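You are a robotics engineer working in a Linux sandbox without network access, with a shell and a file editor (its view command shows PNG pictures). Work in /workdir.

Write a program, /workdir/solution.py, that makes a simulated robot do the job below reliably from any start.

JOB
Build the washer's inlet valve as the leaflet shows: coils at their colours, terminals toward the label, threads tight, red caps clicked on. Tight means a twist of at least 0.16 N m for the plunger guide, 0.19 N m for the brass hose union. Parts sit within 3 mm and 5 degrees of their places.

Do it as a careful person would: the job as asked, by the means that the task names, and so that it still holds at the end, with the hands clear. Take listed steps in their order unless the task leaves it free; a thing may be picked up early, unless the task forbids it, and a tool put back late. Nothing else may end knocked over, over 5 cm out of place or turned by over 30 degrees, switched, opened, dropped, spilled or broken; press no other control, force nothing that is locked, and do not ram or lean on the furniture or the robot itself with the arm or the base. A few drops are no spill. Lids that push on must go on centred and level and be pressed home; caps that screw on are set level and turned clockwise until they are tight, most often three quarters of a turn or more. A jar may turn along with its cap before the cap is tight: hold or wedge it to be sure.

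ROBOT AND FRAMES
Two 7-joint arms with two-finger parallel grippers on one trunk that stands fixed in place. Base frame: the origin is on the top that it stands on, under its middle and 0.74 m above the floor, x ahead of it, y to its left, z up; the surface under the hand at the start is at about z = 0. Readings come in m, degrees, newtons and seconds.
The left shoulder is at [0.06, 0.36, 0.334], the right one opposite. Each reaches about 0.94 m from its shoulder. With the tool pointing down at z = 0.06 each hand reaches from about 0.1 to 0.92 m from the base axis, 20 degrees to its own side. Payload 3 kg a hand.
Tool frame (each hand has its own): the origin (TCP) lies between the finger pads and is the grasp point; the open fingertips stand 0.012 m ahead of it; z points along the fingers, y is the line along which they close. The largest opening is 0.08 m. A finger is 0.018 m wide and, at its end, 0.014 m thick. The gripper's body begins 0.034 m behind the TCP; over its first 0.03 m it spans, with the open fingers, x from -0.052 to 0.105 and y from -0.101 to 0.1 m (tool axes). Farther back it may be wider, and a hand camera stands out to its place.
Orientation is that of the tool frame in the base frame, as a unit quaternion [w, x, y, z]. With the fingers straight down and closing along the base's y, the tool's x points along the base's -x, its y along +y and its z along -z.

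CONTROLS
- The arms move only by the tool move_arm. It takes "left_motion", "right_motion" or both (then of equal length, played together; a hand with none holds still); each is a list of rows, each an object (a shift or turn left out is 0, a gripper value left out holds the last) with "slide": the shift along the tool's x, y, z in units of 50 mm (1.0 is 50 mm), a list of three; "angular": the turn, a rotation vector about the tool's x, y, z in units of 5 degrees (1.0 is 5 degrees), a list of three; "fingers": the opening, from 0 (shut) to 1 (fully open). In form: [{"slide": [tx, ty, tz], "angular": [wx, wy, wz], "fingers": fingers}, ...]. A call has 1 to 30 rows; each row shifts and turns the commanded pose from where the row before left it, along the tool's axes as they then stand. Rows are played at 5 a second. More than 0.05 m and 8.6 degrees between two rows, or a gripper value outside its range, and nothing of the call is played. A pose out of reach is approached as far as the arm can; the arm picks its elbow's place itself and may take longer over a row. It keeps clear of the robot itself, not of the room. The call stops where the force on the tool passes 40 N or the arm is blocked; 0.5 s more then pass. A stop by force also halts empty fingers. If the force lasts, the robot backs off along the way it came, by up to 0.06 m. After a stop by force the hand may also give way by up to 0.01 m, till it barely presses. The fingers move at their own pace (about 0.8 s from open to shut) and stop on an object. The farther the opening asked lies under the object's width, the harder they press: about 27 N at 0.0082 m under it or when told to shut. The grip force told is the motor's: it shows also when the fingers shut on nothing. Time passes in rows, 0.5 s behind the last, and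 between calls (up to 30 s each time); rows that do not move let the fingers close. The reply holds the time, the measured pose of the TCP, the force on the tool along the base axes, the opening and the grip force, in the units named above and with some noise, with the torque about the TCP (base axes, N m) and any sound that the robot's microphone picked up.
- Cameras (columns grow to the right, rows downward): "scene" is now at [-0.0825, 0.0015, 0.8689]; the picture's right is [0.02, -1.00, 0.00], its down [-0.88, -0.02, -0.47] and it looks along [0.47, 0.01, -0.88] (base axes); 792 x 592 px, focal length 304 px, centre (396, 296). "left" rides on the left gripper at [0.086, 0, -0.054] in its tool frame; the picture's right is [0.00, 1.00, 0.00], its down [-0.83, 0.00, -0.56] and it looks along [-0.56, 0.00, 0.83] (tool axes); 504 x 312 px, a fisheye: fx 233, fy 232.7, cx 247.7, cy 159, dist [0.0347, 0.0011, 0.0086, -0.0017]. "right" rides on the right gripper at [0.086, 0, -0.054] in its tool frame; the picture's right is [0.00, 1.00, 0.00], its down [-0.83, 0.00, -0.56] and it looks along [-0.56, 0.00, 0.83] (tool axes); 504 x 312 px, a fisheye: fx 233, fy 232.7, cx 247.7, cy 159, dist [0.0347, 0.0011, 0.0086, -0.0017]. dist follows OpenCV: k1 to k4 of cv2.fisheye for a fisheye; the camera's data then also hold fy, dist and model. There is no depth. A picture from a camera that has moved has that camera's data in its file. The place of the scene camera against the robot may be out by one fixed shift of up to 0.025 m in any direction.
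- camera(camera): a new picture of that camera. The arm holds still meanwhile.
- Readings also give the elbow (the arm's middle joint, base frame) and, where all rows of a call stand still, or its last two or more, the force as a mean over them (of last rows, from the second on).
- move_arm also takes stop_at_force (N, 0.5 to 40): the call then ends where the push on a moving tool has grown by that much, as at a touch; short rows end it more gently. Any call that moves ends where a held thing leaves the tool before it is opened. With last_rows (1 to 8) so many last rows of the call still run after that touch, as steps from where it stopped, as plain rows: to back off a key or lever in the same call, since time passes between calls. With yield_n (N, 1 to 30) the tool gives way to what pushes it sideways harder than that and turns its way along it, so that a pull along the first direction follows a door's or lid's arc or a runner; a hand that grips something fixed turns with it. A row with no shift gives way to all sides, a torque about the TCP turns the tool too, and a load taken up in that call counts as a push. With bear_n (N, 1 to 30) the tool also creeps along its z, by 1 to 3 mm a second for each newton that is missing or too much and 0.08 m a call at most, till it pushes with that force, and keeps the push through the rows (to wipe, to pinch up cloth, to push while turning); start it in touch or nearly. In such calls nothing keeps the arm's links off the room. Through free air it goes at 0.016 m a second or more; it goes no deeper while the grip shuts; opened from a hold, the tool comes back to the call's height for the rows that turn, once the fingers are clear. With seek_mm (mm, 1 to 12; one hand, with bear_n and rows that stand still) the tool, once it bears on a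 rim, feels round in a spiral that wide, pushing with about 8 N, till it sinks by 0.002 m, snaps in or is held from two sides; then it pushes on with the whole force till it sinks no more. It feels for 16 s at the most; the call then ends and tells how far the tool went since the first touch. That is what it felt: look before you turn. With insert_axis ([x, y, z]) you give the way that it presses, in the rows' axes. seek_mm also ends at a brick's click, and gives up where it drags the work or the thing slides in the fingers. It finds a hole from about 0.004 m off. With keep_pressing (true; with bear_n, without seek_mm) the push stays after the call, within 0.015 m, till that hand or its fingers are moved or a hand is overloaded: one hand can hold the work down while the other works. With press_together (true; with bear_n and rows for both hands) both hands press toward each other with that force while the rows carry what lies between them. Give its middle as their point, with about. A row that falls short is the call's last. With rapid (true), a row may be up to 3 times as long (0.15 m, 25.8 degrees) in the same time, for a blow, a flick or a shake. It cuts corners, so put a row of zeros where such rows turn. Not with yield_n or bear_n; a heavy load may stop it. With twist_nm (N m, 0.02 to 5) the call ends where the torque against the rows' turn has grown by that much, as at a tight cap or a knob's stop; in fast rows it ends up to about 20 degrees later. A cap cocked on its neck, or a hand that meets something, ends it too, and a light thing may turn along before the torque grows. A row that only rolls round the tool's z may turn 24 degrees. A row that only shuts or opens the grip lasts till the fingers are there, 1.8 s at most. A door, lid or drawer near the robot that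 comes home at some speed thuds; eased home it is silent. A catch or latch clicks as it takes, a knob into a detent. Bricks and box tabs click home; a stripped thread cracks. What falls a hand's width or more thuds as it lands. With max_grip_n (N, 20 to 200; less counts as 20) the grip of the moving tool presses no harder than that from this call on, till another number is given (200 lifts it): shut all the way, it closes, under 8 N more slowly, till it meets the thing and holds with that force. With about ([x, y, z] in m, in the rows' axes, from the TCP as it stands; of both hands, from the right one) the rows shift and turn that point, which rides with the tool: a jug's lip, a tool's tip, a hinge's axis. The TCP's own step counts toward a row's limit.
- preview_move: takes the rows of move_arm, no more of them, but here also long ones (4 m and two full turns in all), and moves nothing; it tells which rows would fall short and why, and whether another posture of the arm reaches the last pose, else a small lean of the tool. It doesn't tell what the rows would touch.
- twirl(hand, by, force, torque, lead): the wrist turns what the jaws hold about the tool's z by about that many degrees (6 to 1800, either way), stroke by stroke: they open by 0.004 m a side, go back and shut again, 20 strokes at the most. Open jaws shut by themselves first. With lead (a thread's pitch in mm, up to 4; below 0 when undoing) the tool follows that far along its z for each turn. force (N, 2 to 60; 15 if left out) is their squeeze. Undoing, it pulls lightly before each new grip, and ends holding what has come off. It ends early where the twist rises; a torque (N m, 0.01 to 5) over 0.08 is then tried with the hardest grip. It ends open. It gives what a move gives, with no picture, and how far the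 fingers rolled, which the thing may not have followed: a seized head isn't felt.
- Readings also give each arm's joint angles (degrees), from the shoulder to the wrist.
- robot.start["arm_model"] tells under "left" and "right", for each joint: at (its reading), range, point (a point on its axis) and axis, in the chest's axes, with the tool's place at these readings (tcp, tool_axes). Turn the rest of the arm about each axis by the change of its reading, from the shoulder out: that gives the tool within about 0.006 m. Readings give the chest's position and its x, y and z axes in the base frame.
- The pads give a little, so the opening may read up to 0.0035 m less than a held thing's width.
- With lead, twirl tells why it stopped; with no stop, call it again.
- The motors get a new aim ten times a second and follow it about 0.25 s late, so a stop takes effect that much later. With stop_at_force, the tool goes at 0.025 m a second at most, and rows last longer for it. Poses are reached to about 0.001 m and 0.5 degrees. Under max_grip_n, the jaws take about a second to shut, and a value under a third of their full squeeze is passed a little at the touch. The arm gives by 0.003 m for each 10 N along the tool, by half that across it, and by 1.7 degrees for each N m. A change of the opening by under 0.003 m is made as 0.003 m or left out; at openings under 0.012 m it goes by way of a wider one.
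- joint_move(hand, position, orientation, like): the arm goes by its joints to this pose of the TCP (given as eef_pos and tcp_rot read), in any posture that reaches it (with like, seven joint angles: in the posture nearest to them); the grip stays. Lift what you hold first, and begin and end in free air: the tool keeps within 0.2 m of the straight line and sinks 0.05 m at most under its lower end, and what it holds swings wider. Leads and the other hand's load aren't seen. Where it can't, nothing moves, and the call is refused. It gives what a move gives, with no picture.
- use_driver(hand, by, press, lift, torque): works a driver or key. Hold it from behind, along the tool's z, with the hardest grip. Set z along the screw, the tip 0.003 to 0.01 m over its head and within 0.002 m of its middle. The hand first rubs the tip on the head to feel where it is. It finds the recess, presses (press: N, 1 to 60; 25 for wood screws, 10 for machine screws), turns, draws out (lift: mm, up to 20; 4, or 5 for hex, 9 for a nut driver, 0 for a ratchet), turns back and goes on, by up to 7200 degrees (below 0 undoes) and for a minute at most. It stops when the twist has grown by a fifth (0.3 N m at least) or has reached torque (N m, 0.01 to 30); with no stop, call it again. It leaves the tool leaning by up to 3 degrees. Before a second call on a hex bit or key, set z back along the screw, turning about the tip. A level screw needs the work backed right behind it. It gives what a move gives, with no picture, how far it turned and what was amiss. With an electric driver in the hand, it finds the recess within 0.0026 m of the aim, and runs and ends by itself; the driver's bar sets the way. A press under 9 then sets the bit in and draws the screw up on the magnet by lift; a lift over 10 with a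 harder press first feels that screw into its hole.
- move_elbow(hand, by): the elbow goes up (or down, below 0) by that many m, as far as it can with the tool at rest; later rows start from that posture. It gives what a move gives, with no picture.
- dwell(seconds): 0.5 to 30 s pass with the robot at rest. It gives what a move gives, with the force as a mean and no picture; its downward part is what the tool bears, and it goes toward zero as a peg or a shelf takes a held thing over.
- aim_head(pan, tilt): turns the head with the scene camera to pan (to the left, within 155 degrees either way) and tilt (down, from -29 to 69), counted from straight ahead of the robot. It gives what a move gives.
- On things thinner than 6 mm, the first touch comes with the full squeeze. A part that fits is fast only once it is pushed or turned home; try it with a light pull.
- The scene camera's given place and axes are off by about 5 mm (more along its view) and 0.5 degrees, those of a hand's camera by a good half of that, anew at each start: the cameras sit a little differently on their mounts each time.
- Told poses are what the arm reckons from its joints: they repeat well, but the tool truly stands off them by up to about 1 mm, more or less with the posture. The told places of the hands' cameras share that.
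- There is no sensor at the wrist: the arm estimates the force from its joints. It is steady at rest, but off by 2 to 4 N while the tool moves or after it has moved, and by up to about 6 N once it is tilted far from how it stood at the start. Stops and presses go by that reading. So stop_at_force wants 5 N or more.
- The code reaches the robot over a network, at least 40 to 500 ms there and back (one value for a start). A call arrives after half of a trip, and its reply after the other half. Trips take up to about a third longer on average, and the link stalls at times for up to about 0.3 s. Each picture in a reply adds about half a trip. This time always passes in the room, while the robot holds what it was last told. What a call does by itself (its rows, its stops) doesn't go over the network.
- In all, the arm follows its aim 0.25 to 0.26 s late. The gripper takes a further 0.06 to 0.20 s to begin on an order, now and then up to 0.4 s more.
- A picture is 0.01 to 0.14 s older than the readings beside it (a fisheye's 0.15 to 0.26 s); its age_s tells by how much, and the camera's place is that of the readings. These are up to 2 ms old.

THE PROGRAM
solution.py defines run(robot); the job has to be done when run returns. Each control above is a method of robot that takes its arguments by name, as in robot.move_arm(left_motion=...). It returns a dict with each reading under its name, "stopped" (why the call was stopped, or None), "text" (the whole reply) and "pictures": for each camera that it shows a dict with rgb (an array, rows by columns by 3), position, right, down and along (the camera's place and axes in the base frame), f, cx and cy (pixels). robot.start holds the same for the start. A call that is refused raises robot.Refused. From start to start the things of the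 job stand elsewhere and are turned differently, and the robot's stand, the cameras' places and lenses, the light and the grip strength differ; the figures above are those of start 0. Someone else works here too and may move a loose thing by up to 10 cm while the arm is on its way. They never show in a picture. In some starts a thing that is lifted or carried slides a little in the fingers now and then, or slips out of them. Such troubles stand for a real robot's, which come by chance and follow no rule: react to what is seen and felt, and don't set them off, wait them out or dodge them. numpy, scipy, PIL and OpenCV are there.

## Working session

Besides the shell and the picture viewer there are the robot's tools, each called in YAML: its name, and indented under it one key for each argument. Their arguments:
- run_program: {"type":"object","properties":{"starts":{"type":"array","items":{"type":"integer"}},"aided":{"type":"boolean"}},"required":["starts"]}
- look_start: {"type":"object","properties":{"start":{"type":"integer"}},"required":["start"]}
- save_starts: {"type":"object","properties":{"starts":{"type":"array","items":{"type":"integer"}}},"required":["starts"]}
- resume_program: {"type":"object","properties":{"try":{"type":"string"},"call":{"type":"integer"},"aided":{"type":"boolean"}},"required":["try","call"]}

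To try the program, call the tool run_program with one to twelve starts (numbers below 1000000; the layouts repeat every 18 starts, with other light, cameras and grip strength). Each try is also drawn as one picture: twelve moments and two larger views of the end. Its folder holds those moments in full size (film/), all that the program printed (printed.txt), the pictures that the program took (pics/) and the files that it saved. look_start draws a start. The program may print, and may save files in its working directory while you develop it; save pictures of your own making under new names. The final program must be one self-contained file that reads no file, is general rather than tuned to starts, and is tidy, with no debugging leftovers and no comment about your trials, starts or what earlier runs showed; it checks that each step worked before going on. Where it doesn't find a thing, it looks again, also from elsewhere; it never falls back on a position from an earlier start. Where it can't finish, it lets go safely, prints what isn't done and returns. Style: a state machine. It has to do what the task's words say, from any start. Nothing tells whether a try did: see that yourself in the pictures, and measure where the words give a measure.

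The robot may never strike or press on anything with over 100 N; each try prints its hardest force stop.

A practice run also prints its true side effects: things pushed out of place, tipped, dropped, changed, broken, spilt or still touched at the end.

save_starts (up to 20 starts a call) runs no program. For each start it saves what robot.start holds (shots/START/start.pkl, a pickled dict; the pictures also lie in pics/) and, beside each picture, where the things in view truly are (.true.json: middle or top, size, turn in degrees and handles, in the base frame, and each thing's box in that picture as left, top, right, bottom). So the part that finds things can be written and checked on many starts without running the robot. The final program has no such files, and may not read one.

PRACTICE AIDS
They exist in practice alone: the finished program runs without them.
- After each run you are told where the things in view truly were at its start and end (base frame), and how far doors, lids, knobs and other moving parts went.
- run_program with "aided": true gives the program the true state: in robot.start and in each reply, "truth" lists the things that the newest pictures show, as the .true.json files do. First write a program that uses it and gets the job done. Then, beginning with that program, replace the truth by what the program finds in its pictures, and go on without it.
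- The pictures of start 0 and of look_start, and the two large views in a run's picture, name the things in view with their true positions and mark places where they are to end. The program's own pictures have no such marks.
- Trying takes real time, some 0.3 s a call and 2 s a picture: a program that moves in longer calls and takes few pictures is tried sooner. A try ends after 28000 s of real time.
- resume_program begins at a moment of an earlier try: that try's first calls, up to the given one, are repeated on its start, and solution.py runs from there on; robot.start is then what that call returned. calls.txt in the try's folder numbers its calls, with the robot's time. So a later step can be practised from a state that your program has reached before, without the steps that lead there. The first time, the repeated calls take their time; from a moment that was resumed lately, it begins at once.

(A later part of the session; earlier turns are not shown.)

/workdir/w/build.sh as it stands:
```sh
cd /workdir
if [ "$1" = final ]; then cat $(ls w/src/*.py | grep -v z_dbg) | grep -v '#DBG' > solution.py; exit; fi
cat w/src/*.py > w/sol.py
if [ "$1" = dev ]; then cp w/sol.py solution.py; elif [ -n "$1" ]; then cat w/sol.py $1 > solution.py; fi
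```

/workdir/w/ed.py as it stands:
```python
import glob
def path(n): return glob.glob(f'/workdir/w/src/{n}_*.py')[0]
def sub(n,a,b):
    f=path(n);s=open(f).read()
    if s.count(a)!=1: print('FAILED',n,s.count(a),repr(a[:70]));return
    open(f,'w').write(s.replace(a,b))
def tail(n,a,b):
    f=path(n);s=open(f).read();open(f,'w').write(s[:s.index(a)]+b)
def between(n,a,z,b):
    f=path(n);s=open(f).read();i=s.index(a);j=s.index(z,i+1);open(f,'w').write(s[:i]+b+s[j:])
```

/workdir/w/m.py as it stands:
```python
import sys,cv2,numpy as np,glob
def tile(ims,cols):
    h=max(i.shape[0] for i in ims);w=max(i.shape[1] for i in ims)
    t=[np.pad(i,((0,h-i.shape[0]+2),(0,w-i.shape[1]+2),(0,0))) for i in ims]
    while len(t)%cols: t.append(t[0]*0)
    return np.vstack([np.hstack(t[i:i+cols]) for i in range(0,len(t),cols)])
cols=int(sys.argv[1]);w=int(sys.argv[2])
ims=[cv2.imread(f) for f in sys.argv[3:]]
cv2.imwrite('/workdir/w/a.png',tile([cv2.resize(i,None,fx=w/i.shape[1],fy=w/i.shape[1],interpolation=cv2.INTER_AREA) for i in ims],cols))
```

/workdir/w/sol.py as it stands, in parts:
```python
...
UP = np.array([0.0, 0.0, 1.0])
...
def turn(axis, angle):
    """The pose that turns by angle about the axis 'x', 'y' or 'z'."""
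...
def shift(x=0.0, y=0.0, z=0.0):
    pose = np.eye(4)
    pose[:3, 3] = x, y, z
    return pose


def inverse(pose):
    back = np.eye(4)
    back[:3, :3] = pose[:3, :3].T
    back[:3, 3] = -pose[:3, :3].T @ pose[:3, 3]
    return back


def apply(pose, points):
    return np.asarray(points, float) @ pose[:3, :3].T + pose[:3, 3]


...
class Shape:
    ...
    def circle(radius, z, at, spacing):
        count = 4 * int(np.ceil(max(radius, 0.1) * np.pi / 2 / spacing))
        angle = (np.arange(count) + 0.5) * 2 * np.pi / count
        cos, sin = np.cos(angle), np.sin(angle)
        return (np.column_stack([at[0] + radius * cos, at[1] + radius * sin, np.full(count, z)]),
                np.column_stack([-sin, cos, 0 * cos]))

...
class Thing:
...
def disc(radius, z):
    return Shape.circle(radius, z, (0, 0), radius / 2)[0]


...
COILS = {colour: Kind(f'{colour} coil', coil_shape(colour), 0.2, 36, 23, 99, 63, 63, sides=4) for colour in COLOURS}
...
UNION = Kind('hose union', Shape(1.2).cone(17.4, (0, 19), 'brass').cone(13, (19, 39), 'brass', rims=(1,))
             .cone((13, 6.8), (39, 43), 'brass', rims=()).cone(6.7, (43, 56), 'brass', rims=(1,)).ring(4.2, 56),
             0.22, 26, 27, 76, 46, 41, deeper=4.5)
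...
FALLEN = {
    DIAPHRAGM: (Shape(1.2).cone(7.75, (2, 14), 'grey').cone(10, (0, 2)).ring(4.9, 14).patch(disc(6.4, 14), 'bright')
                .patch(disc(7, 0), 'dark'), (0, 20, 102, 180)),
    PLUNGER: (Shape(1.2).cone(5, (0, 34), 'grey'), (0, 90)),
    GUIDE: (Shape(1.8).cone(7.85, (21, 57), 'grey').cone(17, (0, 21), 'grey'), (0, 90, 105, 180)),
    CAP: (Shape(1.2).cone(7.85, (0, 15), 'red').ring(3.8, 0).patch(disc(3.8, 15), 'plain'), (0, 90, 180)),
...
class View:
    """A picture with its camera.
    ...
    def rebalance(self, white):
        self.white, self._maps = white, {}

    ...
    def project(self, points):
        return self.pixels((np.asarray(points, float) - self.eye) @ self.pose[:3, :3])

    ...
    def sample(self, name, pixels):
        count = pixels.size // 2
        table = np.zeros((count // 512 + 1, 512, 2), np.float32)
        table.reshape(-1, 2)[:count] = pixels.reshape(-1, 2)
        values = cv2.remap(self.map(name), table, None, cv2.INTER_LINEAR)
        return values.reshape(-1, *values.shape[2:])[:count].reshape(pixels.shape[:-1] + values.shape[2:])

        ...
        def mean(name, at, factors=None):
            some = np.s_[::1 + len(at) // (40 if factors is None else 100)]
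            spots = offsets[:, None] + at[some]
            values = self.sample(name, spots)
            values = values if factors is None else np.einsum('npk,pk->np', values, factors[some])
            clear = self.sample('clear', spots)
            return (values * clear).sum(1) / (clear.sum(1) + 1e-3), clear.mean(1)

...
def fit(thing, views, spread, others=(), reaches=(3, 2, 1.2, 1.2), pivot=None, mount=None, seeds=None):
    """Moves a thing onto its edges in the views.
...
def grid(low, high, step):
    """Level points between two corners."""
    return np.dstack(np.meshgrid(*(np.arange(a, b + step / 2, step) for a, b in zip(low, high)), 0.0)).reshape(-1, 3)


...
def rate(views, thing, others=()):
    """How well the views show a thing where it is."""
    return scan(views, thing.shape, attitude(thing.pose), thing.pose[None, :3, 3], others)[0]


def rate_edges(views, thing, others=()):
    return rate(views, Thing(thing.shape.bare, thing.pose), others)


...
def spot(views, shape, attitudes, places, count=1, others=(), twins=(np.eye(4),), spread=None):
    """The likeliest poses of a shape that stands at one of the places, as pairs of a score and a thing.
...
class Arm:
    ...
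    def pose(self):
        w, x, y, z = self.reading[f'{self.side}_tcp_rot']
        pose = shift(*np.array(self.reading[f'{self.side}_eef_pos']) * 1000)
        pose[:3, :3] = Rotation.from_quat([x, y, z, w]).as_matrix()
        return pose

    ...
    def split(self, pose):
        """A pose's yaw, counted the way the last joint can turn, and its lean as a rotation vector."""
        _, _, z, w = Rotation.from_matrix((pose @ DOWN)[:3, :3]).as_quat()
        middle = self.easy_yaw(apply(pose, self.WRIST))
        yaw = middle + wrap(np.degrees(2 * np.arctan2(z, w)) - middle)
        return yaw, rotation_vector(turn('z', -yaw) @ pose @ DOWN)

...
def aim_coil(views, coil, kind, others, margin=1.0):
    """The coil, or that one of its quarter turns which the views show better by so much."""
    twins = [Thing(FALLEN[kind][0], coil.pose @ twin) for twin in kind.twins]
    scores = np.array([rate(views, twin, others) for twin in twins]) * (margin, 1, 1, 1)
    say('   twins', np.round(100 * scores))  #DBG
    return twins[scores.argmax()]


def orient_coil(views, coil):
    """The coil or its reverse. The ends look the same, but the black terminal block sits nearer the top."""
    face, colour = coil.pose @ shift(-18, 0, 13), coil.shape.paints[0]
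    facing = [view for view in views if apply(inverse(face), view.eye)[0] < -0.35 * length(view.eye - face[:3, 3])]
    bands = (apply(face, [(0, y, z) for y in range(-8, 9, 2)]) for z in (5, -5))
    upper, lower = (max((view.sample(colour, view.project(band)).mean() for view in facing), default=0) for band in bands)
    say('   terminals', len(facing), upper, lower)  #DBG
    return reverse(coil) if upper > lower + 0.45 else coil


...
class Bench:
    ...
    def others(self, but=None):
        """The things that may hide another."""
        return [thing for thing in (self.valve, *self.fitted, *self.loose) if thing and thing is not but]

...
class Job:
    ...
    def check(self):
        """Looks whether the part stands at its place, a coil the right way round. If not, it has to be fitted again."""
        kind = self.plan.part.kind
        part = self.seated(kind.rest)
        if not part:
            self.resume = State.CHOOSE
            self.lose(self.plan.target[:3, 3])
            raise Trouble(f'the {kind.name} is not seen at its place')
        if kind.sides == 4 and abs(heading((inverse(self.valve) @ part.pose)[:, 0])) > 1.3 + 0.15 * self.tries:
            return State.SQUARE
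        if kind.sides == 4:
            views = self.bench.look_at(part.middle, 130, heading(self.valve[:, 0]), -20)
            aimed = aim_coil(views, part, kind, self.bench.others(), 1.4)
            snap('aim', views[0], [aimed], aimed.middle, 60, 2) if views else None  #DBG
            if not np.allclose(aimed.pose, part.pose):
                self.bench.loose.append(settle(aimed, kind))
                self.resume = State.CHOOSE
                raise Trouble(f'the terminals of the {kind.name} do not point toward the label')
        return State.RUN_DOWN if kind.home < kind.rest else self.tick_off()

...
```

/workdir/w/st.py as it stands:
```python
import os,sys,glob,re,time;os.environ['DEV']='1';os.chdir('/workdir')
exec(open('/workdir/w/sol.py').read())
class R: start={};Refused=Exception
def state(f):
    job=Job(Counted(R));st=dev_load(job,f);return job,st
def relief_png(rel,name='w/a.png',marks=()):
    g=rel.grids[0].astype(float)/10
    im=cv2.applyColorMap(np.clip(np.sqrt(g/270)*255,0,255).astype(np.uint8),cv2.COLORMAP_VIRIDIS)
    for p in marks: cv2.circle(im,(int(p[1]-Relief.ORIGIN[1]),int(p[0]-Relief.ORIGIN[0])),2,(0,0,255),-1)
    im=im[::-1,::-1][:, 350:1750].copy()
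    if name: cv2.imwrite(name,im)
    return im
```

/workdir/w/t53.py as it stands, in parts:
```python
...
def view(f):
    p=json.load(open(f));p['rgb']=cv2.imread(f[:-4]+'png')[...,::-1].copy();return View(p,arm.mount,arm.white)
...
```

```bash
cd /workdir; grep -n "^LENS\|^GAZE\|^SEAT_Y\|^COLOURS\|LENS, GAZE" w/src/*.py; cat > w/t60.py <<'E'
exec(open('/workdir/w/st.py').read())
say=lambda *a:None
import json,pickle
from PIL import Image
out=[]
def load(f):
    j=json.load(open(f));j['rgb']=np.array(Image.open(f[:-4]+'png').convert('RGB'));return j
for f in sorted(glob.glob('runs/059_*/pics/*_right.json')+glob.glob('runs/059_*/pics/*_left.json')+glob.glob('runs/058_*/pics/*_right.json')+glob.glob('runs/058_*/pics/*_left.json')):
    j=json.load(open(f));e=np.array(j['position'])*1000;a=np.array(j['along'])
    if int(os.path.basename(f).split('_')[0])<480: continue
    t=(76-e[2])/a[2];p=e+t*a
    if not(100<t<200 and 335<p[0]<400): continue
    if f.startswith('runs/059') and a[0]>0.25 and abs(a[1])<0.15 or (f.startswith('runs/058') and abs(a[1])>0.4 and t<135 and len(out)%1==0):
        out.append((f,t,p,a))
print(len(out))
for f,d,p,a in out: print(f,round(d),p.round(),a.round(2))
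pickle.dump(out,open('w/t60.pkl','wb'))
E
python3 w/t60.py
```

```text
w/src/c_models.py:5:SEAT_Y = (58.0, 0.0, -58.0)
w/src/c_models.py:10:COLOURS = ('blue', 'yellow', 'green')
w/src/e_room.py:6:LENS = np.array([86.0, 0.0, -54.0])
w/src/e_room.py:7:GAZE = np.array([-0.46, 0.0, 0.88])      # toward the middle of what the hand's camera sees past the fingers
69
runs/058_start77/pics/588_left.json 127 [364.  20.  76.] [-0.  -0.5 -0.8]
runs/058_start77/pics/597_left.json 124 [365.  17.  76.] [-0.  -0.6 -0.8]
runs/058_start77/pics/621_left.json 125 [364.  74.  76.] [-0.  -0.6 -0.8]
runs/058_start77/pics/669_right.json 127 [364. -74.  76.] [-0.   0.6 -0.8]
runs/058_start77/pics/689_left.json 131 [363.  14.  76.] [ 0.  -0.6 -0.8]
runs/058_start77/pics/696_left.json 133 [364.  13.  76.] [ 0.  -0.6 -0.8]
runs/058_start78/pics/569_left.json 126 [364.  75.  76.] [ 0.  -0.6 -0.8]
runs/058_start78/pics/596_left.json 126 [364.  15.  76.] [ 0.  -0.6 -0.8]
runs/058_start78/pics/622_left.json 126 [364. -41.  76.] [ 0.  -0.6 -0.8]
runs/058_start78/pics/631_left.json 126 [363. -43.  76.] [-0.  -0.6 -0.8]
runs/058_start78/pics/646_left.json 132 [363.  12.  76.] [ 0.  -0.6 -0.8]
runs/058_start78/pics/653_left.json 132 [363.  13.  76.] [ 0.  -0.6 -0.8]
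runs/058_start78/pics/673_left.json 117 [378. 115.  76.] [-0.4 -0.4 -0.8]
runs/058_start79/pics/585_left.json 133 [365.  15.  76.] [ 0.  -0.5 -0.8]
runs/058_start79/pics/590_left.json 127 [365.  18.  76.] [-0.  -0.5 -0.8]
runs/058_start79/pics/707_left.json 126 [364. -42.  76.] [-0.  -0.6 -0.8]
runs/058_start79/pics/785_left.json 127 [365.  75.  76.] [-0.  -0.5 -0.8]
runs/058_start79/pics/800_left.json 131 [365.  15.  76.] [ 0.  -0.6 -0.8]
runs/058_start79/pics/807_left.json 131 [364.  15.  76.] [-0.  -0.6 -0.8]
runs/058_start80/pics/584_left.json 125 [364.  15.  76.] [ 0.  -0.6 -0.8]
runs/058_start80/pics/632_left.json 126 [364.  76.  76.] [ 0.  -0.5 -0.8]
runs/058_start80/pics/641_left.json 126 [362.  72.  76.] [ 0.  -0.6 -0.8]
runs/058_start80/pics/688_right.json 127 [366. -74.  76.] [-0.   0.6 -0.8]
runs/058_start80/pics/703_right.json 131 [364. -13.  76.] [ 0.   0.6 -0.8]
runs/058_start80/pics/711_right.json 133 [366. -11.  76.] [ 0.   0.6 -0.8]
runs/058_start81/pics/619_left.json 126 [365.  70.  76.] [ 0.  -0.6 -0.8]
runs/058_start81/pics/673_left.json 126 [365. -44.  76.] [ 0.  -0.6 -0.8]
runs/058_start81/pics/787_left.json 127 [365.  15.  76.] [-0.  -0.6 -0.8]
runs/058_start81/pics/803_left.json 130 [364.  11.  76.] [-0.  -0.6 -0.8]
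runs/058_start81/pics/810_left.json 132 [365.  10.  76.] [ 0.  -0.6 -0.8]
runs/058_start82/pics/558_right.json 126 [365.  84.  76.] [ 0.   0.6 -0.8]
runs/058_start82/pics/588_left.json 126 [364. 173.  76.] [ 0.  -0.6 -0.8]
runs/058_start82/pics/631_left.json 126 [364.  55.  76.] [-0.  -0.6 -0.8]
runs/058_start82/pics/646_left.json 131 [364. 111.  76.] [-0.  -0.6 -0.8]
runs/058_start82/pics/653_left.json 131 [363. 111.  76.] [-0.  -0.6 -0.8]
runs/059_start83/pics/627_left.json 149 [387.  57.  76.] [ 0.8 -0.  -0.6]
runs/059_start83/pics/664_left.json 149 [387.  -1.  76.] [ 0.8 -0.  -0.6]
runs/059_start83/pics/730_left.json 136 [357. 105.  76.] [ 0.6 -0.1 -0.8]
runs/059_start83/pics/737_left.json 151 [367. 102.  76.] [ 0.6 -0.1 -0.8]
runs/059_start83/pics/753_left.json 137 [354. -98.  76.] [ 0.5 -0.1 -0.8]
runs/059_start83/pics/762_left.json 148 [ 361. -101.   76.] [ 0.5 -0.1 -0.9]
runs/059_start84/pics/585_left.json 150 [383.  59.  76.] [ 0.8 -0.  -0.6]
runs/059_start84/pics/612_left.json 150 [383.   1.  76.] [ 0.8 -0.  -0.6]
runs/059_start84/pics/683_left.json 136 [354. 103.  76.] [ 0.6 -0.  -0.8]
runs/059_start84/pics/690_left.json 151 [363. 102.  76.] [ 0.6 -0.  -0.8]
runs/059_start84/pics/705_left.json 135 [ 353. -101.   76.] [ 0.6 -0.  -0.8]
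runs/059_start84/pics/714_left.json 150 [ 362. -102.   76.] [ 0.6 -0.  -0.8]
runs/059_start85/pics/1057_right.json 136 [358. 100.  76.] [ 0.6  0.1 -0.8]
runs/059_start85/pics/1079_right.json 137 [ 357. -102.   76.] [ 0.6  0.  -0.8]
runs/059_start85/pics/1089_right.json 150 [ 364. -102.   76.] [ 0.6 -0.  -0.8]
runs/059_start85/pics/602_left.json 149 [386.  -1.  76.] [ 0.8 -0.  -0.6]
runs/059_start85/pics/626_left.json 166 [351. -29.  76.] [ 0.6  0.  -0.8]
runs/059_start86/pics/480_right.json 146 [387. -57.  76.] [ 0.8  0.  -0.6]
runs/059_start86/pics/575_right.json 152 [385.  -0.  76.] [ 0.8 -0.  -0.6]
runs/059_start86/pics/618_left.json 150 [386.  61.  76.] [ 0.8  0.  -0.6]
runs/059_start87/pics/590_right.json 140 [ 376. -558.   76.] [ 0.6 -0.  -0.8]
runs/059_start87/pics/617_right.json 140 [ 377. -501.   76.] [ 0.6 -0.  -0.8]
runs/059_start87/pics/654_right.json 134 [ 372. -442.   76.] [ 0.3 -0.  -0.9]
runs/059_start87/pics/684_right.json 134 [ 374. -442.   76.] [ 0.3 -0.  -0.9]
runs/059_start87/pics/714_right.json 134 [ 374. -443.   76.] [ 0.3 -0.  -0.9]
runs/059_start87/pics/743_right.json 133 [ 373. -443.   76.] [ 0.3 -0.  -0.9]
runs/059_start87/pics/774_right.json 134 [ 373. -442.   76.] [ 0.3 -0.  -0.9]
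runs/059_start88/pics/552_right.json 138 [ 376. -558.   76.] [ 0.6 -0.  -0.8]
runs/059_start88/pics/580_right.json 138 [ 376. -499.   76.] [ 0.6 -0.  -0.8]
runs/059_start88/pics/608_right.json 134 [ 375. -443.   76.] [ 0.3 -0.  -0.9]
runs/059_start88/pics/647_right.json 140 [ 349. -402.   76.] [ 0.4  0.1 -0.9]
runs/059_start88/pics/654_right.json 154 [ 352. -402.   76.] [ 0.4  0.1 -0.9]
runs/059_start88/pics/669_right.json 136 [ 354. -599.   76.] [ 0.5 -0.1 -0.8]
runs/059_start88/pics/679_right.json 152 [ 364. -602.   76.] [ 0.5 -0.1 -0.8]
```

```bash
cd /workdir; cat > w/t61.py <<'E'
exec(open('/workdir/w/st.py').read())
say=lambda *a:None;snap=say
import json,pickle
from PIL import Image
def load(f):
    j=json.load(open(f));j['rgb']=np.array(Image.open(f[:-4]+'png').convert('RGB'));return j
res=[];tiles=[]
L=pickle.load(open('w/t60.pkl','rb'))
L=[l for l in L if l[0].startswith('runs/059') and l[2][0]>370]+[l for l in L if l[0].startswith('runs/058')][::2]
for f,t,p,a in L:
    v=View(load(f))
    # white from the gripper's shell at the picture's foot
    w=np.median(np.vstack([v.rgb[296:308,120:170].reshape(-1,3),v.rgb[296:308,330:380].reshape(-1,3)]),0);v.rebalance(w/w.mean())
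    v.rebalance(1.0)
    best=[]
    for c,k in COILS.items():
        s=spot([v],k.shape,[turn('z',y) for y in (-3,0,3)],grid((356,p[1]-22),(372,p[1]+22),1.5)+63*UP,1)
        if s: best.append((s[0][0],c,s[0][1]))
    if not best: continue
    sc,c,th=max(best,key=lambda b:b[0]);k=COILS[c]
    if sc<0.12: continue
    fit(th,[v],[1.5,1.5,1.5,0,0,3])
    tw=[rate([v],Thing(FALLEN[k][0],th.pose@t)) for t in k.twins]
    res.append((f,c,th.pose,a))
    face=min(range(4),key=lambda i:apply(inverse(th.pose@turn('z',90*i)),v.eye)[0])
    P=th.pose@turn('z',90*face)
    pts=apply(P,[(x,y,z) for y in (-9,-7.5,-2,0,2,7.5,9) for x,z in ((-22,20),(-23,18),(-23,16))])
    px=v.project(pts)
    top=v.project(apply(th.pose,disc(14,26)))
    tone=lambda q:v.sample('rgb',q).max(-1)
    print(f[5:],c,round(sc,2),'face',face,np.round(100*np.array(tw)),'black %.2f dark %.2f col %.2f dull %.2f'%tuple(v.sample(n,px).mean() for n in('black','dark',c,'dull')),'max ratio %.2f'%(np.median(tone(px))/np.median(tone(top))),np.median(v.sample('rgb',px),0),a.round(1))
    im=cv2.resize(v.rgb[...,::-1],None,fx=3,fy=3,interpolation=cv2.INTER_CUBIC)
    for q in px: cv2.circle(im,tuple(np.round(q*3+1).astype(int)),1,(0,0,255),-1)
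    m=np.round(v.project(th.middle)*3).astype(int);im=np.pad(im,((150,150),(150,150),(0,0)))
    tiles.append(im[m[1]+20:m[1]+280,m[0]+20:m[0]+280])
pickle.dump(res,open('w/t61.pkl','wb'))
while len(tiles)%7: tiles.append(tiles[0]*0)
cv2.imwrite('w/a.png',np.vstack([np.hstack(tiles[i:i+7]) for i in range(0,len(tiles),7)]))
E
time python3 w/t61.py
```

```text
059_start83/pics/627_left.json blue 0.55 face 0 [57. 20. 32. 26.] black 0.98 dark 0.98 col 0.00 dull 1.00 max ratio 0.19 [11.1 10.3  8.1] [ 0.8 -0.  -0.6]
059_start83/pics/664_left.json yellow 0.5 face 0 [45. 18. 31. 22.] black 1.00 dark 1.00 col 0.00 dull 1.00 max ratio 0.15 [14.8 13.  11.2] [ 0.8 -0.  -0.6]
059_start84/pics/585_left.json blue 0.53 face 0 [55. 17. 31. 18.] black 0.91 dark 0.91 col 0.00 dull 1.00 max ratio 0.30 [20. 17. 15.] [ 0.8 -0.  -0.6]
059_start84/pics/612_left.json yellow 0.53 face 0 [45. 18. 31. 18.] black 0.96 dark 0.96 col 0.00 dull 1.00 max ratio 0.23 [20.  16.6 15.4] [ 0.8 -0.  -0.6]
059_start85/pics/602_left.json yellow 0.51 face 0 [41. 17. 29. 17.] black 0.96 dark 0.96 col 0.00 dull 1.00 max ratio 0.15 [11.3  9.9  8.9] [ 0.8 -0.  -0.6]
059_start86/pics/575_right.json yellow 0.5 face 0 [42. 17. 30. 21.] black 0.99 dark 0.99 col 0.00 dull 1.00 max ratio 0.13 [9.  8.  6.9] [ 0.8 -0.  -0.6]
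059_start86/pics/618_left.json blue 0.48 face 0 [48. 36. 28. 35.] black 0.91 dark 0.91 col 0.00 dull 1.00 max ratio 0.19 [11.3 11.1 11.1] [ 0.8  0.  -0.6]
059_start87/pics/590_right.json green 0.5 face 0 [61. 17. 32. 17.] black 1.00 dark 1.00 col 0.00 dull 1.00 max ratio 0.51 [24.8 21.5 19.6] [ 0.6 -0.  -0.8]
059_start87/pics/617_right.json yellow 0.56 face 0 [56. 26. 32. 22.] black 1.00 dark 1.00 col 0.00 dull 1.00 max ratio 0.32 [28.  25.4 22. ] [ 0.6 -0.  -0.8]
059_start87/pics/654_right.json blue 0.49 face 0 [48. 25. 54. 18.] black 0.80 dark 0.80 col 0.00 dull 1.00 max ratio 0.39 [25.  23.8 22.4] [ 0.3 -0.  -0.9]
059_start87/pics/684_right.json blue 0.13 face 0 [18. 19. 49. 13.] black 0.00 dark 0.00 col 0.35 dull 0.67 max ratio 1.64 [ 59.2  72.6 103.9] [ 0.3 -0.  -0.9]
059_start87/pics/714_right.json blue 0.52 face 0 [46. 22. 51. 19.] black 0.79 dark 0.79 col 0.00 dull 1.00 max ratio 0.39 [26.3 24.  22. ] [ 0.3 -0.  -0.9]
059_start87/pics/743_right.json blue 0.13 face 0 [17. 13. 45. 12.] black 0.00 dark 0.00 col 0.40 dull 0.64 max ratio 1.65 [ 73.6  82.8 114.1] [ 0.3 -0.  -0.9]
059_start87/pics/774_right.json blue 0.53 face 0 [48. 19. 50. 19.] black 0.82 dark 0.82 col 0.00 dull 1.00 max ratio 0.38 [27.7 24.8 23.4] [ 0.3 -0.  -0.9]
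059_start88/pics/552_right.json green 0.37 face 0 [66. 17. 35. 22.] black 1.00 dark 1.00 col 0.00 dull 1.00 max ratio 0.43 [21.4 20.3 18.8] [ 0.6 -0.  -0.8]
059_start88/pics/580_right.json yellow 0.43 face 0 [66. 19. 32. 26.] black 1.00 dark 1.00 col 0.00 dull 1.00 max ratio 0.29 [29.  26.5 24. ] [ 0.6 -0.  -0.8]
059_start88/pics/608_right.json blue 0.6 face 0 [65. 23. 54. 18.] black 0.91 dark 0.91 col 0.00 dull 1.00 max ratio 0.30 [18.9 18.5 17.6] [ 0.3 -0.  -0.9]
058_start77/pics/588_left.json yellow 0.4 face 3 [63. 35. 21. 20.] black 0.00 dark 0.00 col 0.00 dull 1.00 max ratio 0.87 [69.5 70.5 62.1] [-0.  -0.5 -0.8]
058_start77/pics/621_left.json blue 0.37 face 3 [55. 29. 51. 23.] black 0.00 dark 0.00 col 0.00 dull 1.00 max ratio 1.12 [64.9 65.8 57.8] [-0.  -0.6 -0.8]
058_start78/pics/569_left.json blue 0.26 face 3 [57. 29. 55. 23.] black 0.00 dark 0.00 col 0.00 dull 1.00 max ratio 1.21 [88.3 85.7 74.5] [ 0.  -0.6 -0.8]
058_start78/pics/622_left.json green 0.38 face 3 [57. 30. 34. 25.] black 0.00 dark 0.00 col 0.00 dull 1.00 max ratio 1.48 [84.8 81.5 69.4] [ 0.  -0.5 -0.8]
058_start79/pics/590_left.json yellow 0.38 face 3 [52. 34. 21. 20.] black 0.00 dark 0.00 col 0.00 dull 1.00 max ratio 0.92 [76.9 74.5 67.4] [-0.  -0.5 -0.8]
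058_start79/pics/785_left.json blue 0.32 face 3 [55. 28. 54. 26.] black 0.00 dark 0.00 col 0.00 dull 1.00 max ratio 1.20 [90.7 88.8 78. ] [-0.  -0.5 -0.8]
058_start79/pics/807_left.json yellow 0.19 face 3 [7. 0. 3. 0.] black 0.05 dark 0.05 col 0.00 dull 1.00 max ratio 1.03 [111.6 113.2 116.1] [-0.  -0.6 -0.8]
058_start80/pics/632_left.json blue 0.27 face 3 [57. 29. 53. 18.] black 0.00 dark 0.00 col 0.00 dull 1.00 max ratio 1.23 [67.  67.2 58.4] [ 0.  -0.5 -0.8]
058_start80/pics/688_right.json green 0.2 face 1 [48. 17. 33. 24.] black 0.00 dark 0.00 col 0.00 dull 1.00 max ratio 1.48 [55.7 54.6 44.3] [-0.   0.5 -0.8]
058_start81/pics/673_left.json green 0.27 face 3 [53. 30. 31. 18.] black 0.00 dark 0.00 col 0.00 dull 1.00 max ratio 1.67 [53.9 51.2 42.2] [ 0.  -0.6 -0.8]
058_start82/pics/558_right.json yellow 0.4 face 1 [41. 20. 41. 34.] black 0.00 dark 0.00 col 0.00 dull 1.00 max ratio 0.78 [75.2 69.5 58.6] [ 0.   0.6 -0.8]
058_start82/pics/631_left.json green 0.33 face 3 [58. 31. 29. 25.] black 0.00 dark 0.00 col 0.00 dull 0.83 max ratio 1.78 [73.2 62.1 46.4] [-0.  -0.6 -0.8]
058_start82/pics/653_left.json yellow 0.17 face 3 [7. 0. 3. 0.] black 0.05 dark 0.05 col 0.00 dull 1.00 max ratio 0.99 [110.6 101.   94.8] [-0.  -0.6 -0.8]
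real	0m3.630s
user	0m3.590s
sys	0m0.223s
```

View /workdir/w/a.png

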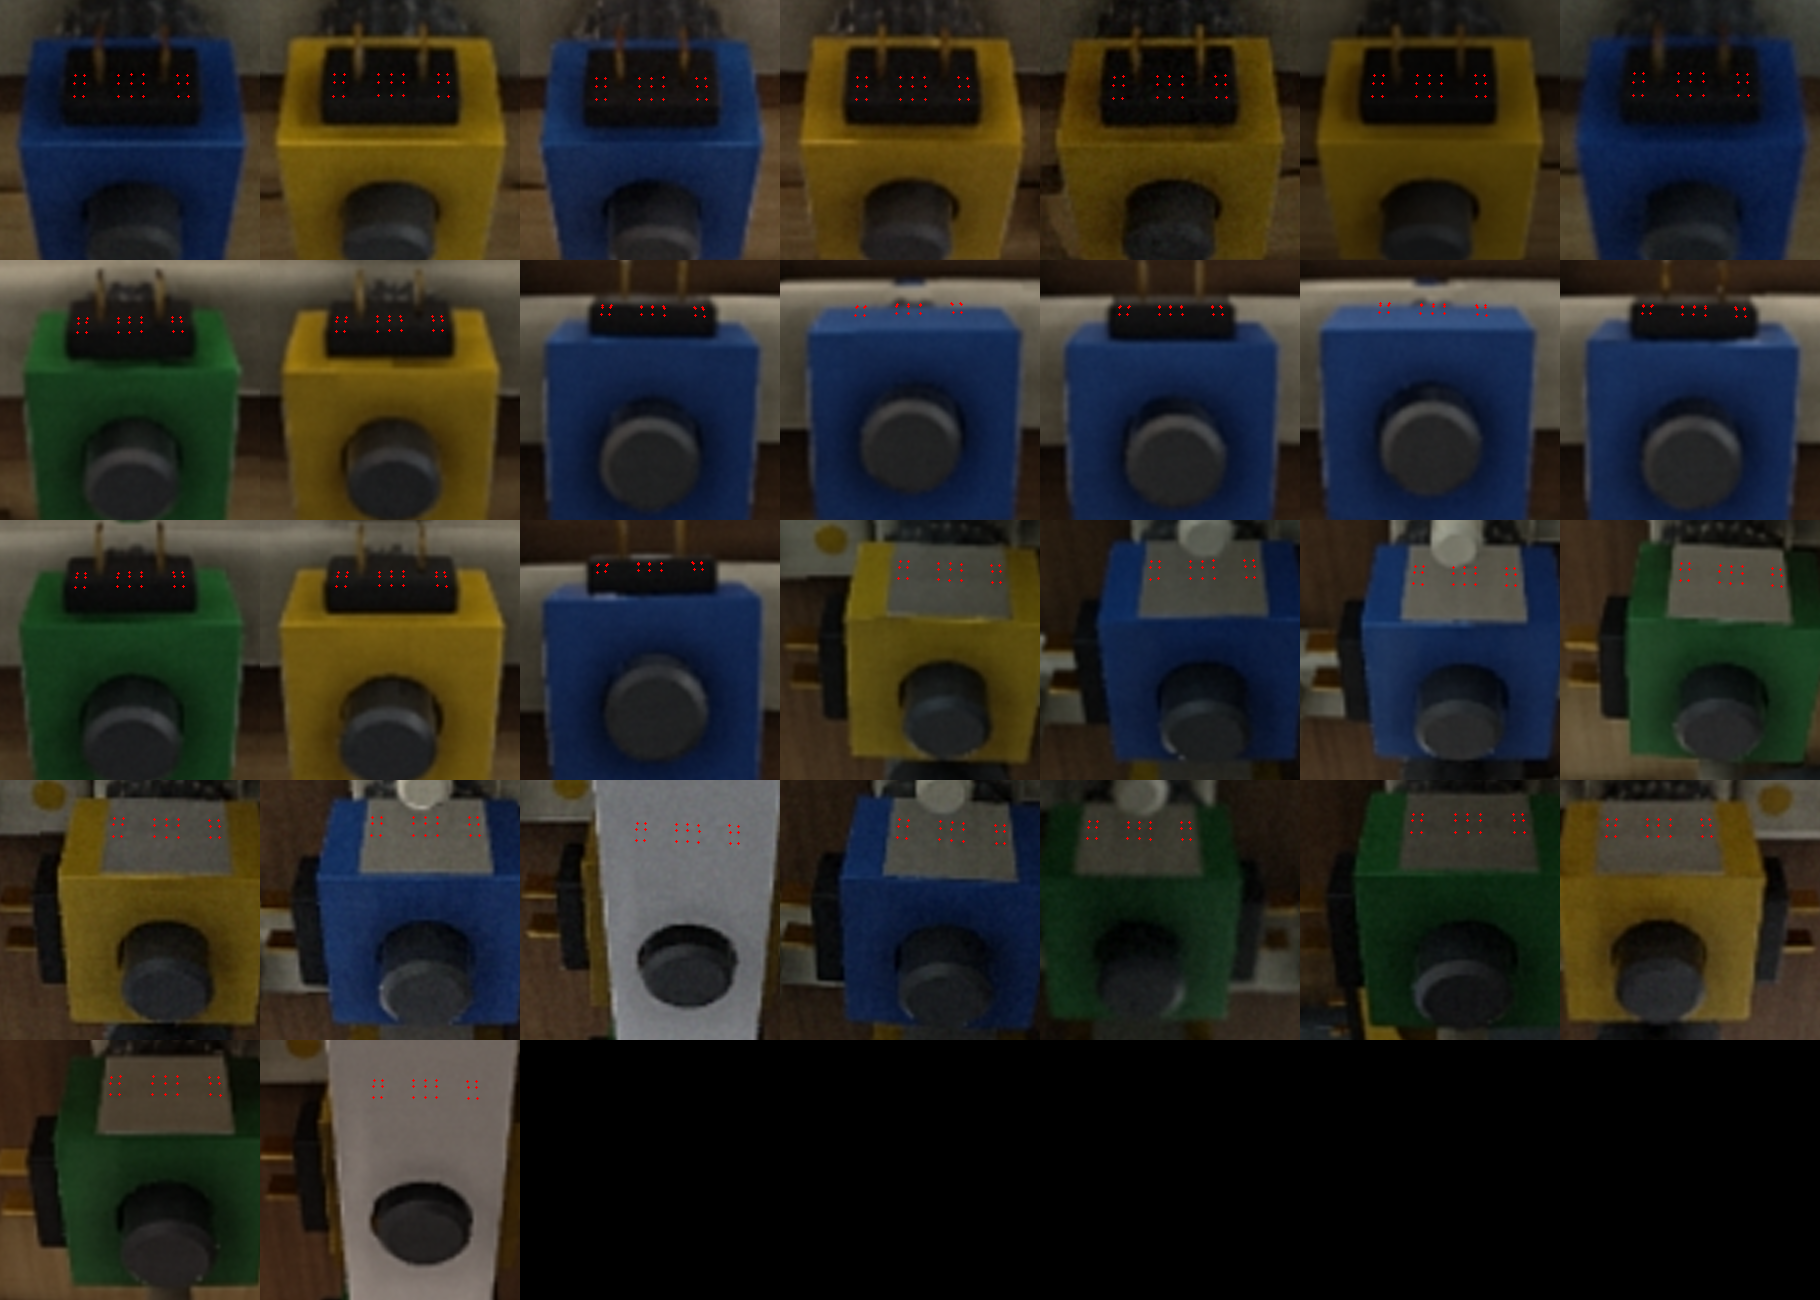

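```bash
cd /workdir/w; python3 - <<'E'
from ed import *
sub('g','''def orient_coil(views, coil):''','''def shows_terminals(views, coil):
    """Whether the black terminal block shows where the coil's pose has it."""
    block = apply(coil.pose, [(x, y, z) for x, z in ((-21, 21), (-22, 20), (-23, 19)) for y in (-8, -2, 0, 2, 8)])
    return any(view.sample('black', view.project(block)).mean() > 0.4 for view in views)


def orient_coil(views, coil):''')
sub('i','''            aimed = aim_coil(views, part, kind, self.bench.others(), 1.4)
''','''            aimed = part if shows_terminals(views, part) else aim_coil(views, part, kind, self.bench.others(), 1.4)
''')
E
cd ..; bash w/build.sh; cat > w/t62.py <<'E'
exec(open('/workdir/w/st.py').read())
import json,pickle
from PIL import Image
def load(f):
    j=json.load(open(f));j['rgb']=np.array(Image.open(f[:-4]+'png').convert('RGB'));return j
for f,c,pose,a in pickle.load(open('w/t61.pkl','rb')):
    v=View(load(f))
    face=min(range(4),key=lambda i:apply(inverse(pose@turn('z',90*i)),v.eye)[0])
    r=[shows_terminals([v],Thing(COILS[c].shape,shift(dx,dy,dz)@pose@turn('z',90*face))) for dx in(-1.5,0,1.5) for dy in(-1.5,1.5) for dz in(-1.5,0,1.5)]
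    print(f[5:],c,face,sum(r),len(r))
E
python3 w/t62.py; grep -n camera runs/059_start88/calls.txt | tail -42 | cut -c1-60 | tr '\n' ';'; ls runs/059_start88/pics | grep png | sort -n | tail -32 | tr '\n' ' '
```

```text
059_start83/pics/627_left.json blue 0 18 18
059_start83/pics/664_left.json yellow 0 18 18
059_start84/pics/585_left.json blue 0 18 18
059_start84/pics/612_left.json yellow 0 18 18
059_start85/pics/602_left.json yellow 0 18 18
059_start86/pics/575_right.json yellow 0 18 18
059_start86/pics/618_left.json blue 0 18 18
059_start87/pics/590_right.json green 0 18 18
059_start87/pics/617_right.json yellow 0 18 18
059_start87/pics/654_right.json blue 0 18 18
059_start87/pics/684_right.json blue 0 0 18
059_start87/pics/714_right.json blue 0 18 18
059_start87/pics/743_right.json blue 0 0 18
059_start87/pics/774_right.json blue 0 18 18
059_start88/pics/552_right.json green 0 18 18
059_start88/pics/580_right.json yellow 0 18 18
059_start88/pics/608_right.json blue 0 18 18
058_start77/pics/588_left.json yellow 3 0 18
058_start77/pics/621_left.json blue 3 0 18
058_start78/pics/569_left.json blue 3 0 18
058_start78/pics/622_left.json green 3 0 18
058_start79/pics/590_left.json yellow 3 0 18
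058_start79/pics/785_left.json blue 3 0 18
058_start79/pics/807_left.json yellow 3 0 18
058_start80/pics/632_left.json blue 3 0 18
058_start80/pics/688_right.json green 1 0 18
058_start81/pics/673_left.json green 3 0 18
058_start82/pics/558_right.json yellow 1 0 18
058_start82/pics/631_left.json green 3 0 18
058_start82/pics/653_left.json yellow 3 0 18
545:545 1293.3 s camera;549:549 1301.5 s camera;554:554 1309.1 s camera;558:558 1315.1 s camera;561:561 1319.5 s camera;564:564 1325.0 s camera;571:571 1340.2 s camera;576:576 1348.0 s camera;580:580 1354.2 s camera;583:583 1358.2 s camera;587:587 1365.8 s camera;594:594 1379.8 s camera;599:599 1388.3 s camera;603:603 1394.2 s camera;606:606 1397.9 s camera;609:609 1402.8 s camera;618:618 1421.6 s camera;623:623 1430.5 s camera;627:627 1436.4 s camera;630:630 1440.1 s camera;633:633 1445.6 s camera;640:640 1460.8 s camera;645:645 1468.4 s camera;649:649 1474.2 s camera;652:652 1477.9 s camera;655:655 1483.2 s camera;662:662 1496.7 s camera;667:667 1505.8 s camera;671:671 1513.3 s camera;674:674 1517.0 s camera;677:677 1522.8 s camera;682:682 1537.1 s camera;687:687 1548.5 s camera;781:781 1780.2 s camera;785:785 1786.0 s camera;788:788 1792.4 s camera;792:792 1803.6 s camera;883:883 2026.9 s camera;887:887 2032.5 s camera;890:890 2038.7 s camera;894:894 2049.8 s camera;998:998 2299.4 s camera;647_right.png 654_right.png 659_right.png 663_right.png 666_right.png 669_right.png 679_right.png 684_right.png 688_right.png 691_right.png 694_right.png 701_right.png 706_right.png 710_right.png 713_right.png 716_right.png 724_right.png 729_right.png 733_right.png 736_right.png 739_right.png 744_right.png 749_right.png 846_right.png 850_right.png 853_right.png 857_right.png 950_right.png 954_right.png 958_right.png 962_right.png 1068_right.png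 
```

```bash
cd /workdir; sed -n 686,790p runs/059_start88/calls.txt | cut -c1-200 | tail -75; P=runs/059_start88/pics; python3 w/m.py 3 600 $P/749_right.png $P/846_right.png $P/850_right.png $P/853_right.png $P/857_right.png $P/950_right.png $P/954_right.png $P/962_right.png $P/1068_right.png
```

```text
716 1620.9 s move_arm
717 1622.3 s move_arm
718 1626.3 s move_arm
719 1628.6 s move_arm
720 1632.2 s move_arm
721 1633.6 s move_arm
722 1635.1 s move_arm
723 1639.2 s move_arm
724 1641.3 s move_arm
725 1645.0 s move_arm
726 1646.5 s move_arm
727 1648.1 s move_arm
728 1652.2 s move_arm
729 1653.9 s move_arm
730 1657.5 s move_arm
731 1659.0 s move_arm
732 1660.5 s move_arm
733 1664.6 s move_arm
734 1666.9 s move_arm
735 1670.5 s move_arm
736 1672.0 s move_arm
737 1673.6 s move_arm
738 1677.7 s move_arm
739 1679.9 s move_arm
740 1683.5 s move_arm
741 1685.0 s move_arm
742 1689.1 s move_arm
743 1691.0 s move_arm
744 1694.7 s move_arm
745 1696.1 s move_arm
746 1697.8 s move_arm
747 1701.8 s move_arm
748 1704.0 s move_arm
749 1707.7 s move_arm
750 1709.2 s move_arm
751 1710.6 s move_arm
752 1714.7 s move_arm
753 1716.8 s move_arm
754 1720.5 s move_arm
755 1722.0 s move_arm
756 1724.2 s move_arm
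757 1728.2 s move_arm
758 1730.7 s move_arm
759 1734.4 s move_arm
760 1735.9 s move_arm
761 1737.3 s move_arm
762 1741.3 s move_arm
763 1743.2 s move_arm
764 1746.3 s move_arm
765 1747.6 s move_arm
766 1748.0 s preview_move
767 1751.0 s move_arm
768 1756.3 s move_arm
769 1759.2 s move_arm
770 1760.8 s move_arm
771 1763.0 s move_arm
772 1764.9 s move_arm
773 1766.7 s move_arm
774 1768.5 s move_arm
775 1770.0 s move_arm
776 1771.2 s move_arm
777 1773.1 s move_arm
778 1774.9 s move_arm
779 1778.5 s move_arm
780 1779.8 s move_arm
781 1780.2 s camera
782 1782.8 s move_arm
783 1783.2 s preview_move
784 1785.7 s move_arm
785 1786.0 s camera
786 1787.8 s preview_move
787 1792.0 s move_arm
788 1792.4 s camera
789 1794.8 s preview_move
790 1801.7 s move_arm
```

View /workdir/w/a.png

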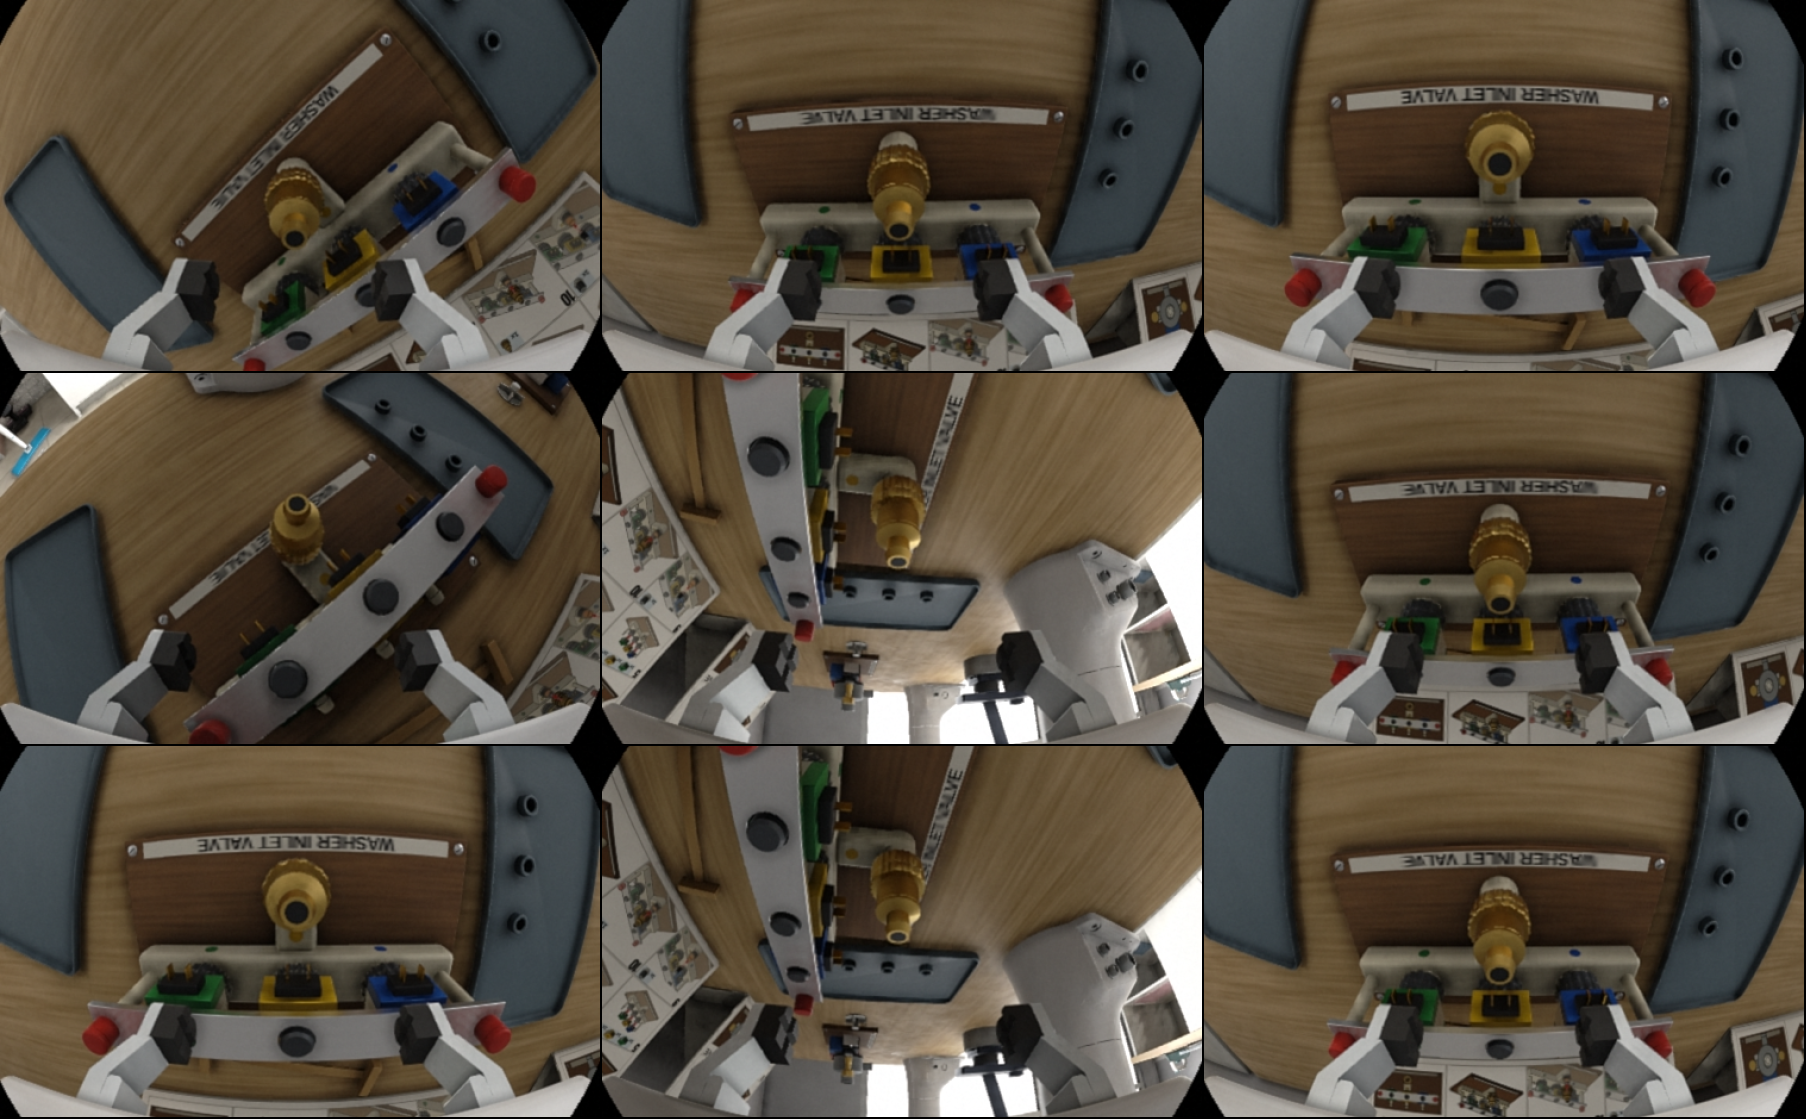

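```bash
cd /workdir; cat > w/t63.py <<'E'
exec(open('/workdir/w/st.py').read())
say=lambda *a:None;snap=say
import json,pickle
from PIL import Image
def load(n):
    f='runs/059_start88/pics/%s_right.json'%n
    j=json.load(open(f));j['rgb']=np.array(Image.open(f[:-4]+'png').convert('RGB'));return View(j)
print(UNION.rest,UNION.home)
tiles=[]
for ns in ((749,),(846,),(950,),(1068,),(846,850,853,857),(950,954,958,962)):
    vs=[load(n) for n in ns]
    s=spot(vs,UNION.shape,[np.eye(4)],np.vstack([grid((306,-508),(322,-492),1)+z*UP for z in np.arange(36,56,1.)]),1)
    th=s[0][1];fit(th,vs,[1,1,1.5,0,0,0])
    print(ns,round(s[0][0],2),th.pose[:3,3].round(1),round(rate_edges(vs,th),2),vs[0].eye.round(1))
    if len(ns)==1:
        m=np.round(vs[0].project(np.array([314,-500,65.]))).astype(int)
        tiles.append(cv2.resize(vs[0].rgb[m[1]-55:m[1]+55,m[0]-40:m[0]+40,::-1],None,fx=5,fy=5,interpolation=cv2.INTER_CUBIC))
cv2.imwrite('w/a.png',np.hstack(tiles))
E
python3 w/t63.py
```

```text
46 41
(749,) 0.48 [ 303.3 -499.6   40.5] 0.58 [ 251.9 -449.4  211. ]
(846,) 0.62 [ 302.3 -499.3   39. ] 0.67 [ 217.1 -498.6  189. ]
(950,) 0.55 [ 302.2 -499.    39.1] 0.61 [ 216.  -499.1  188. ]
(1068,) 0.56 [ 301.8 -499.4   39.2] 0.61 [ 217.5 -499.4  189.5]
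(846, 850, 853, 857) 0.48 [ 303.9 -499.4   36.7] 0.55 [ 217.1 -498.6  189. ]
(950, 954, 958, 962) 0.45 [ 303.6 -499.3   36.9] 0.54 [ 216.  -499.1  188. ]
```

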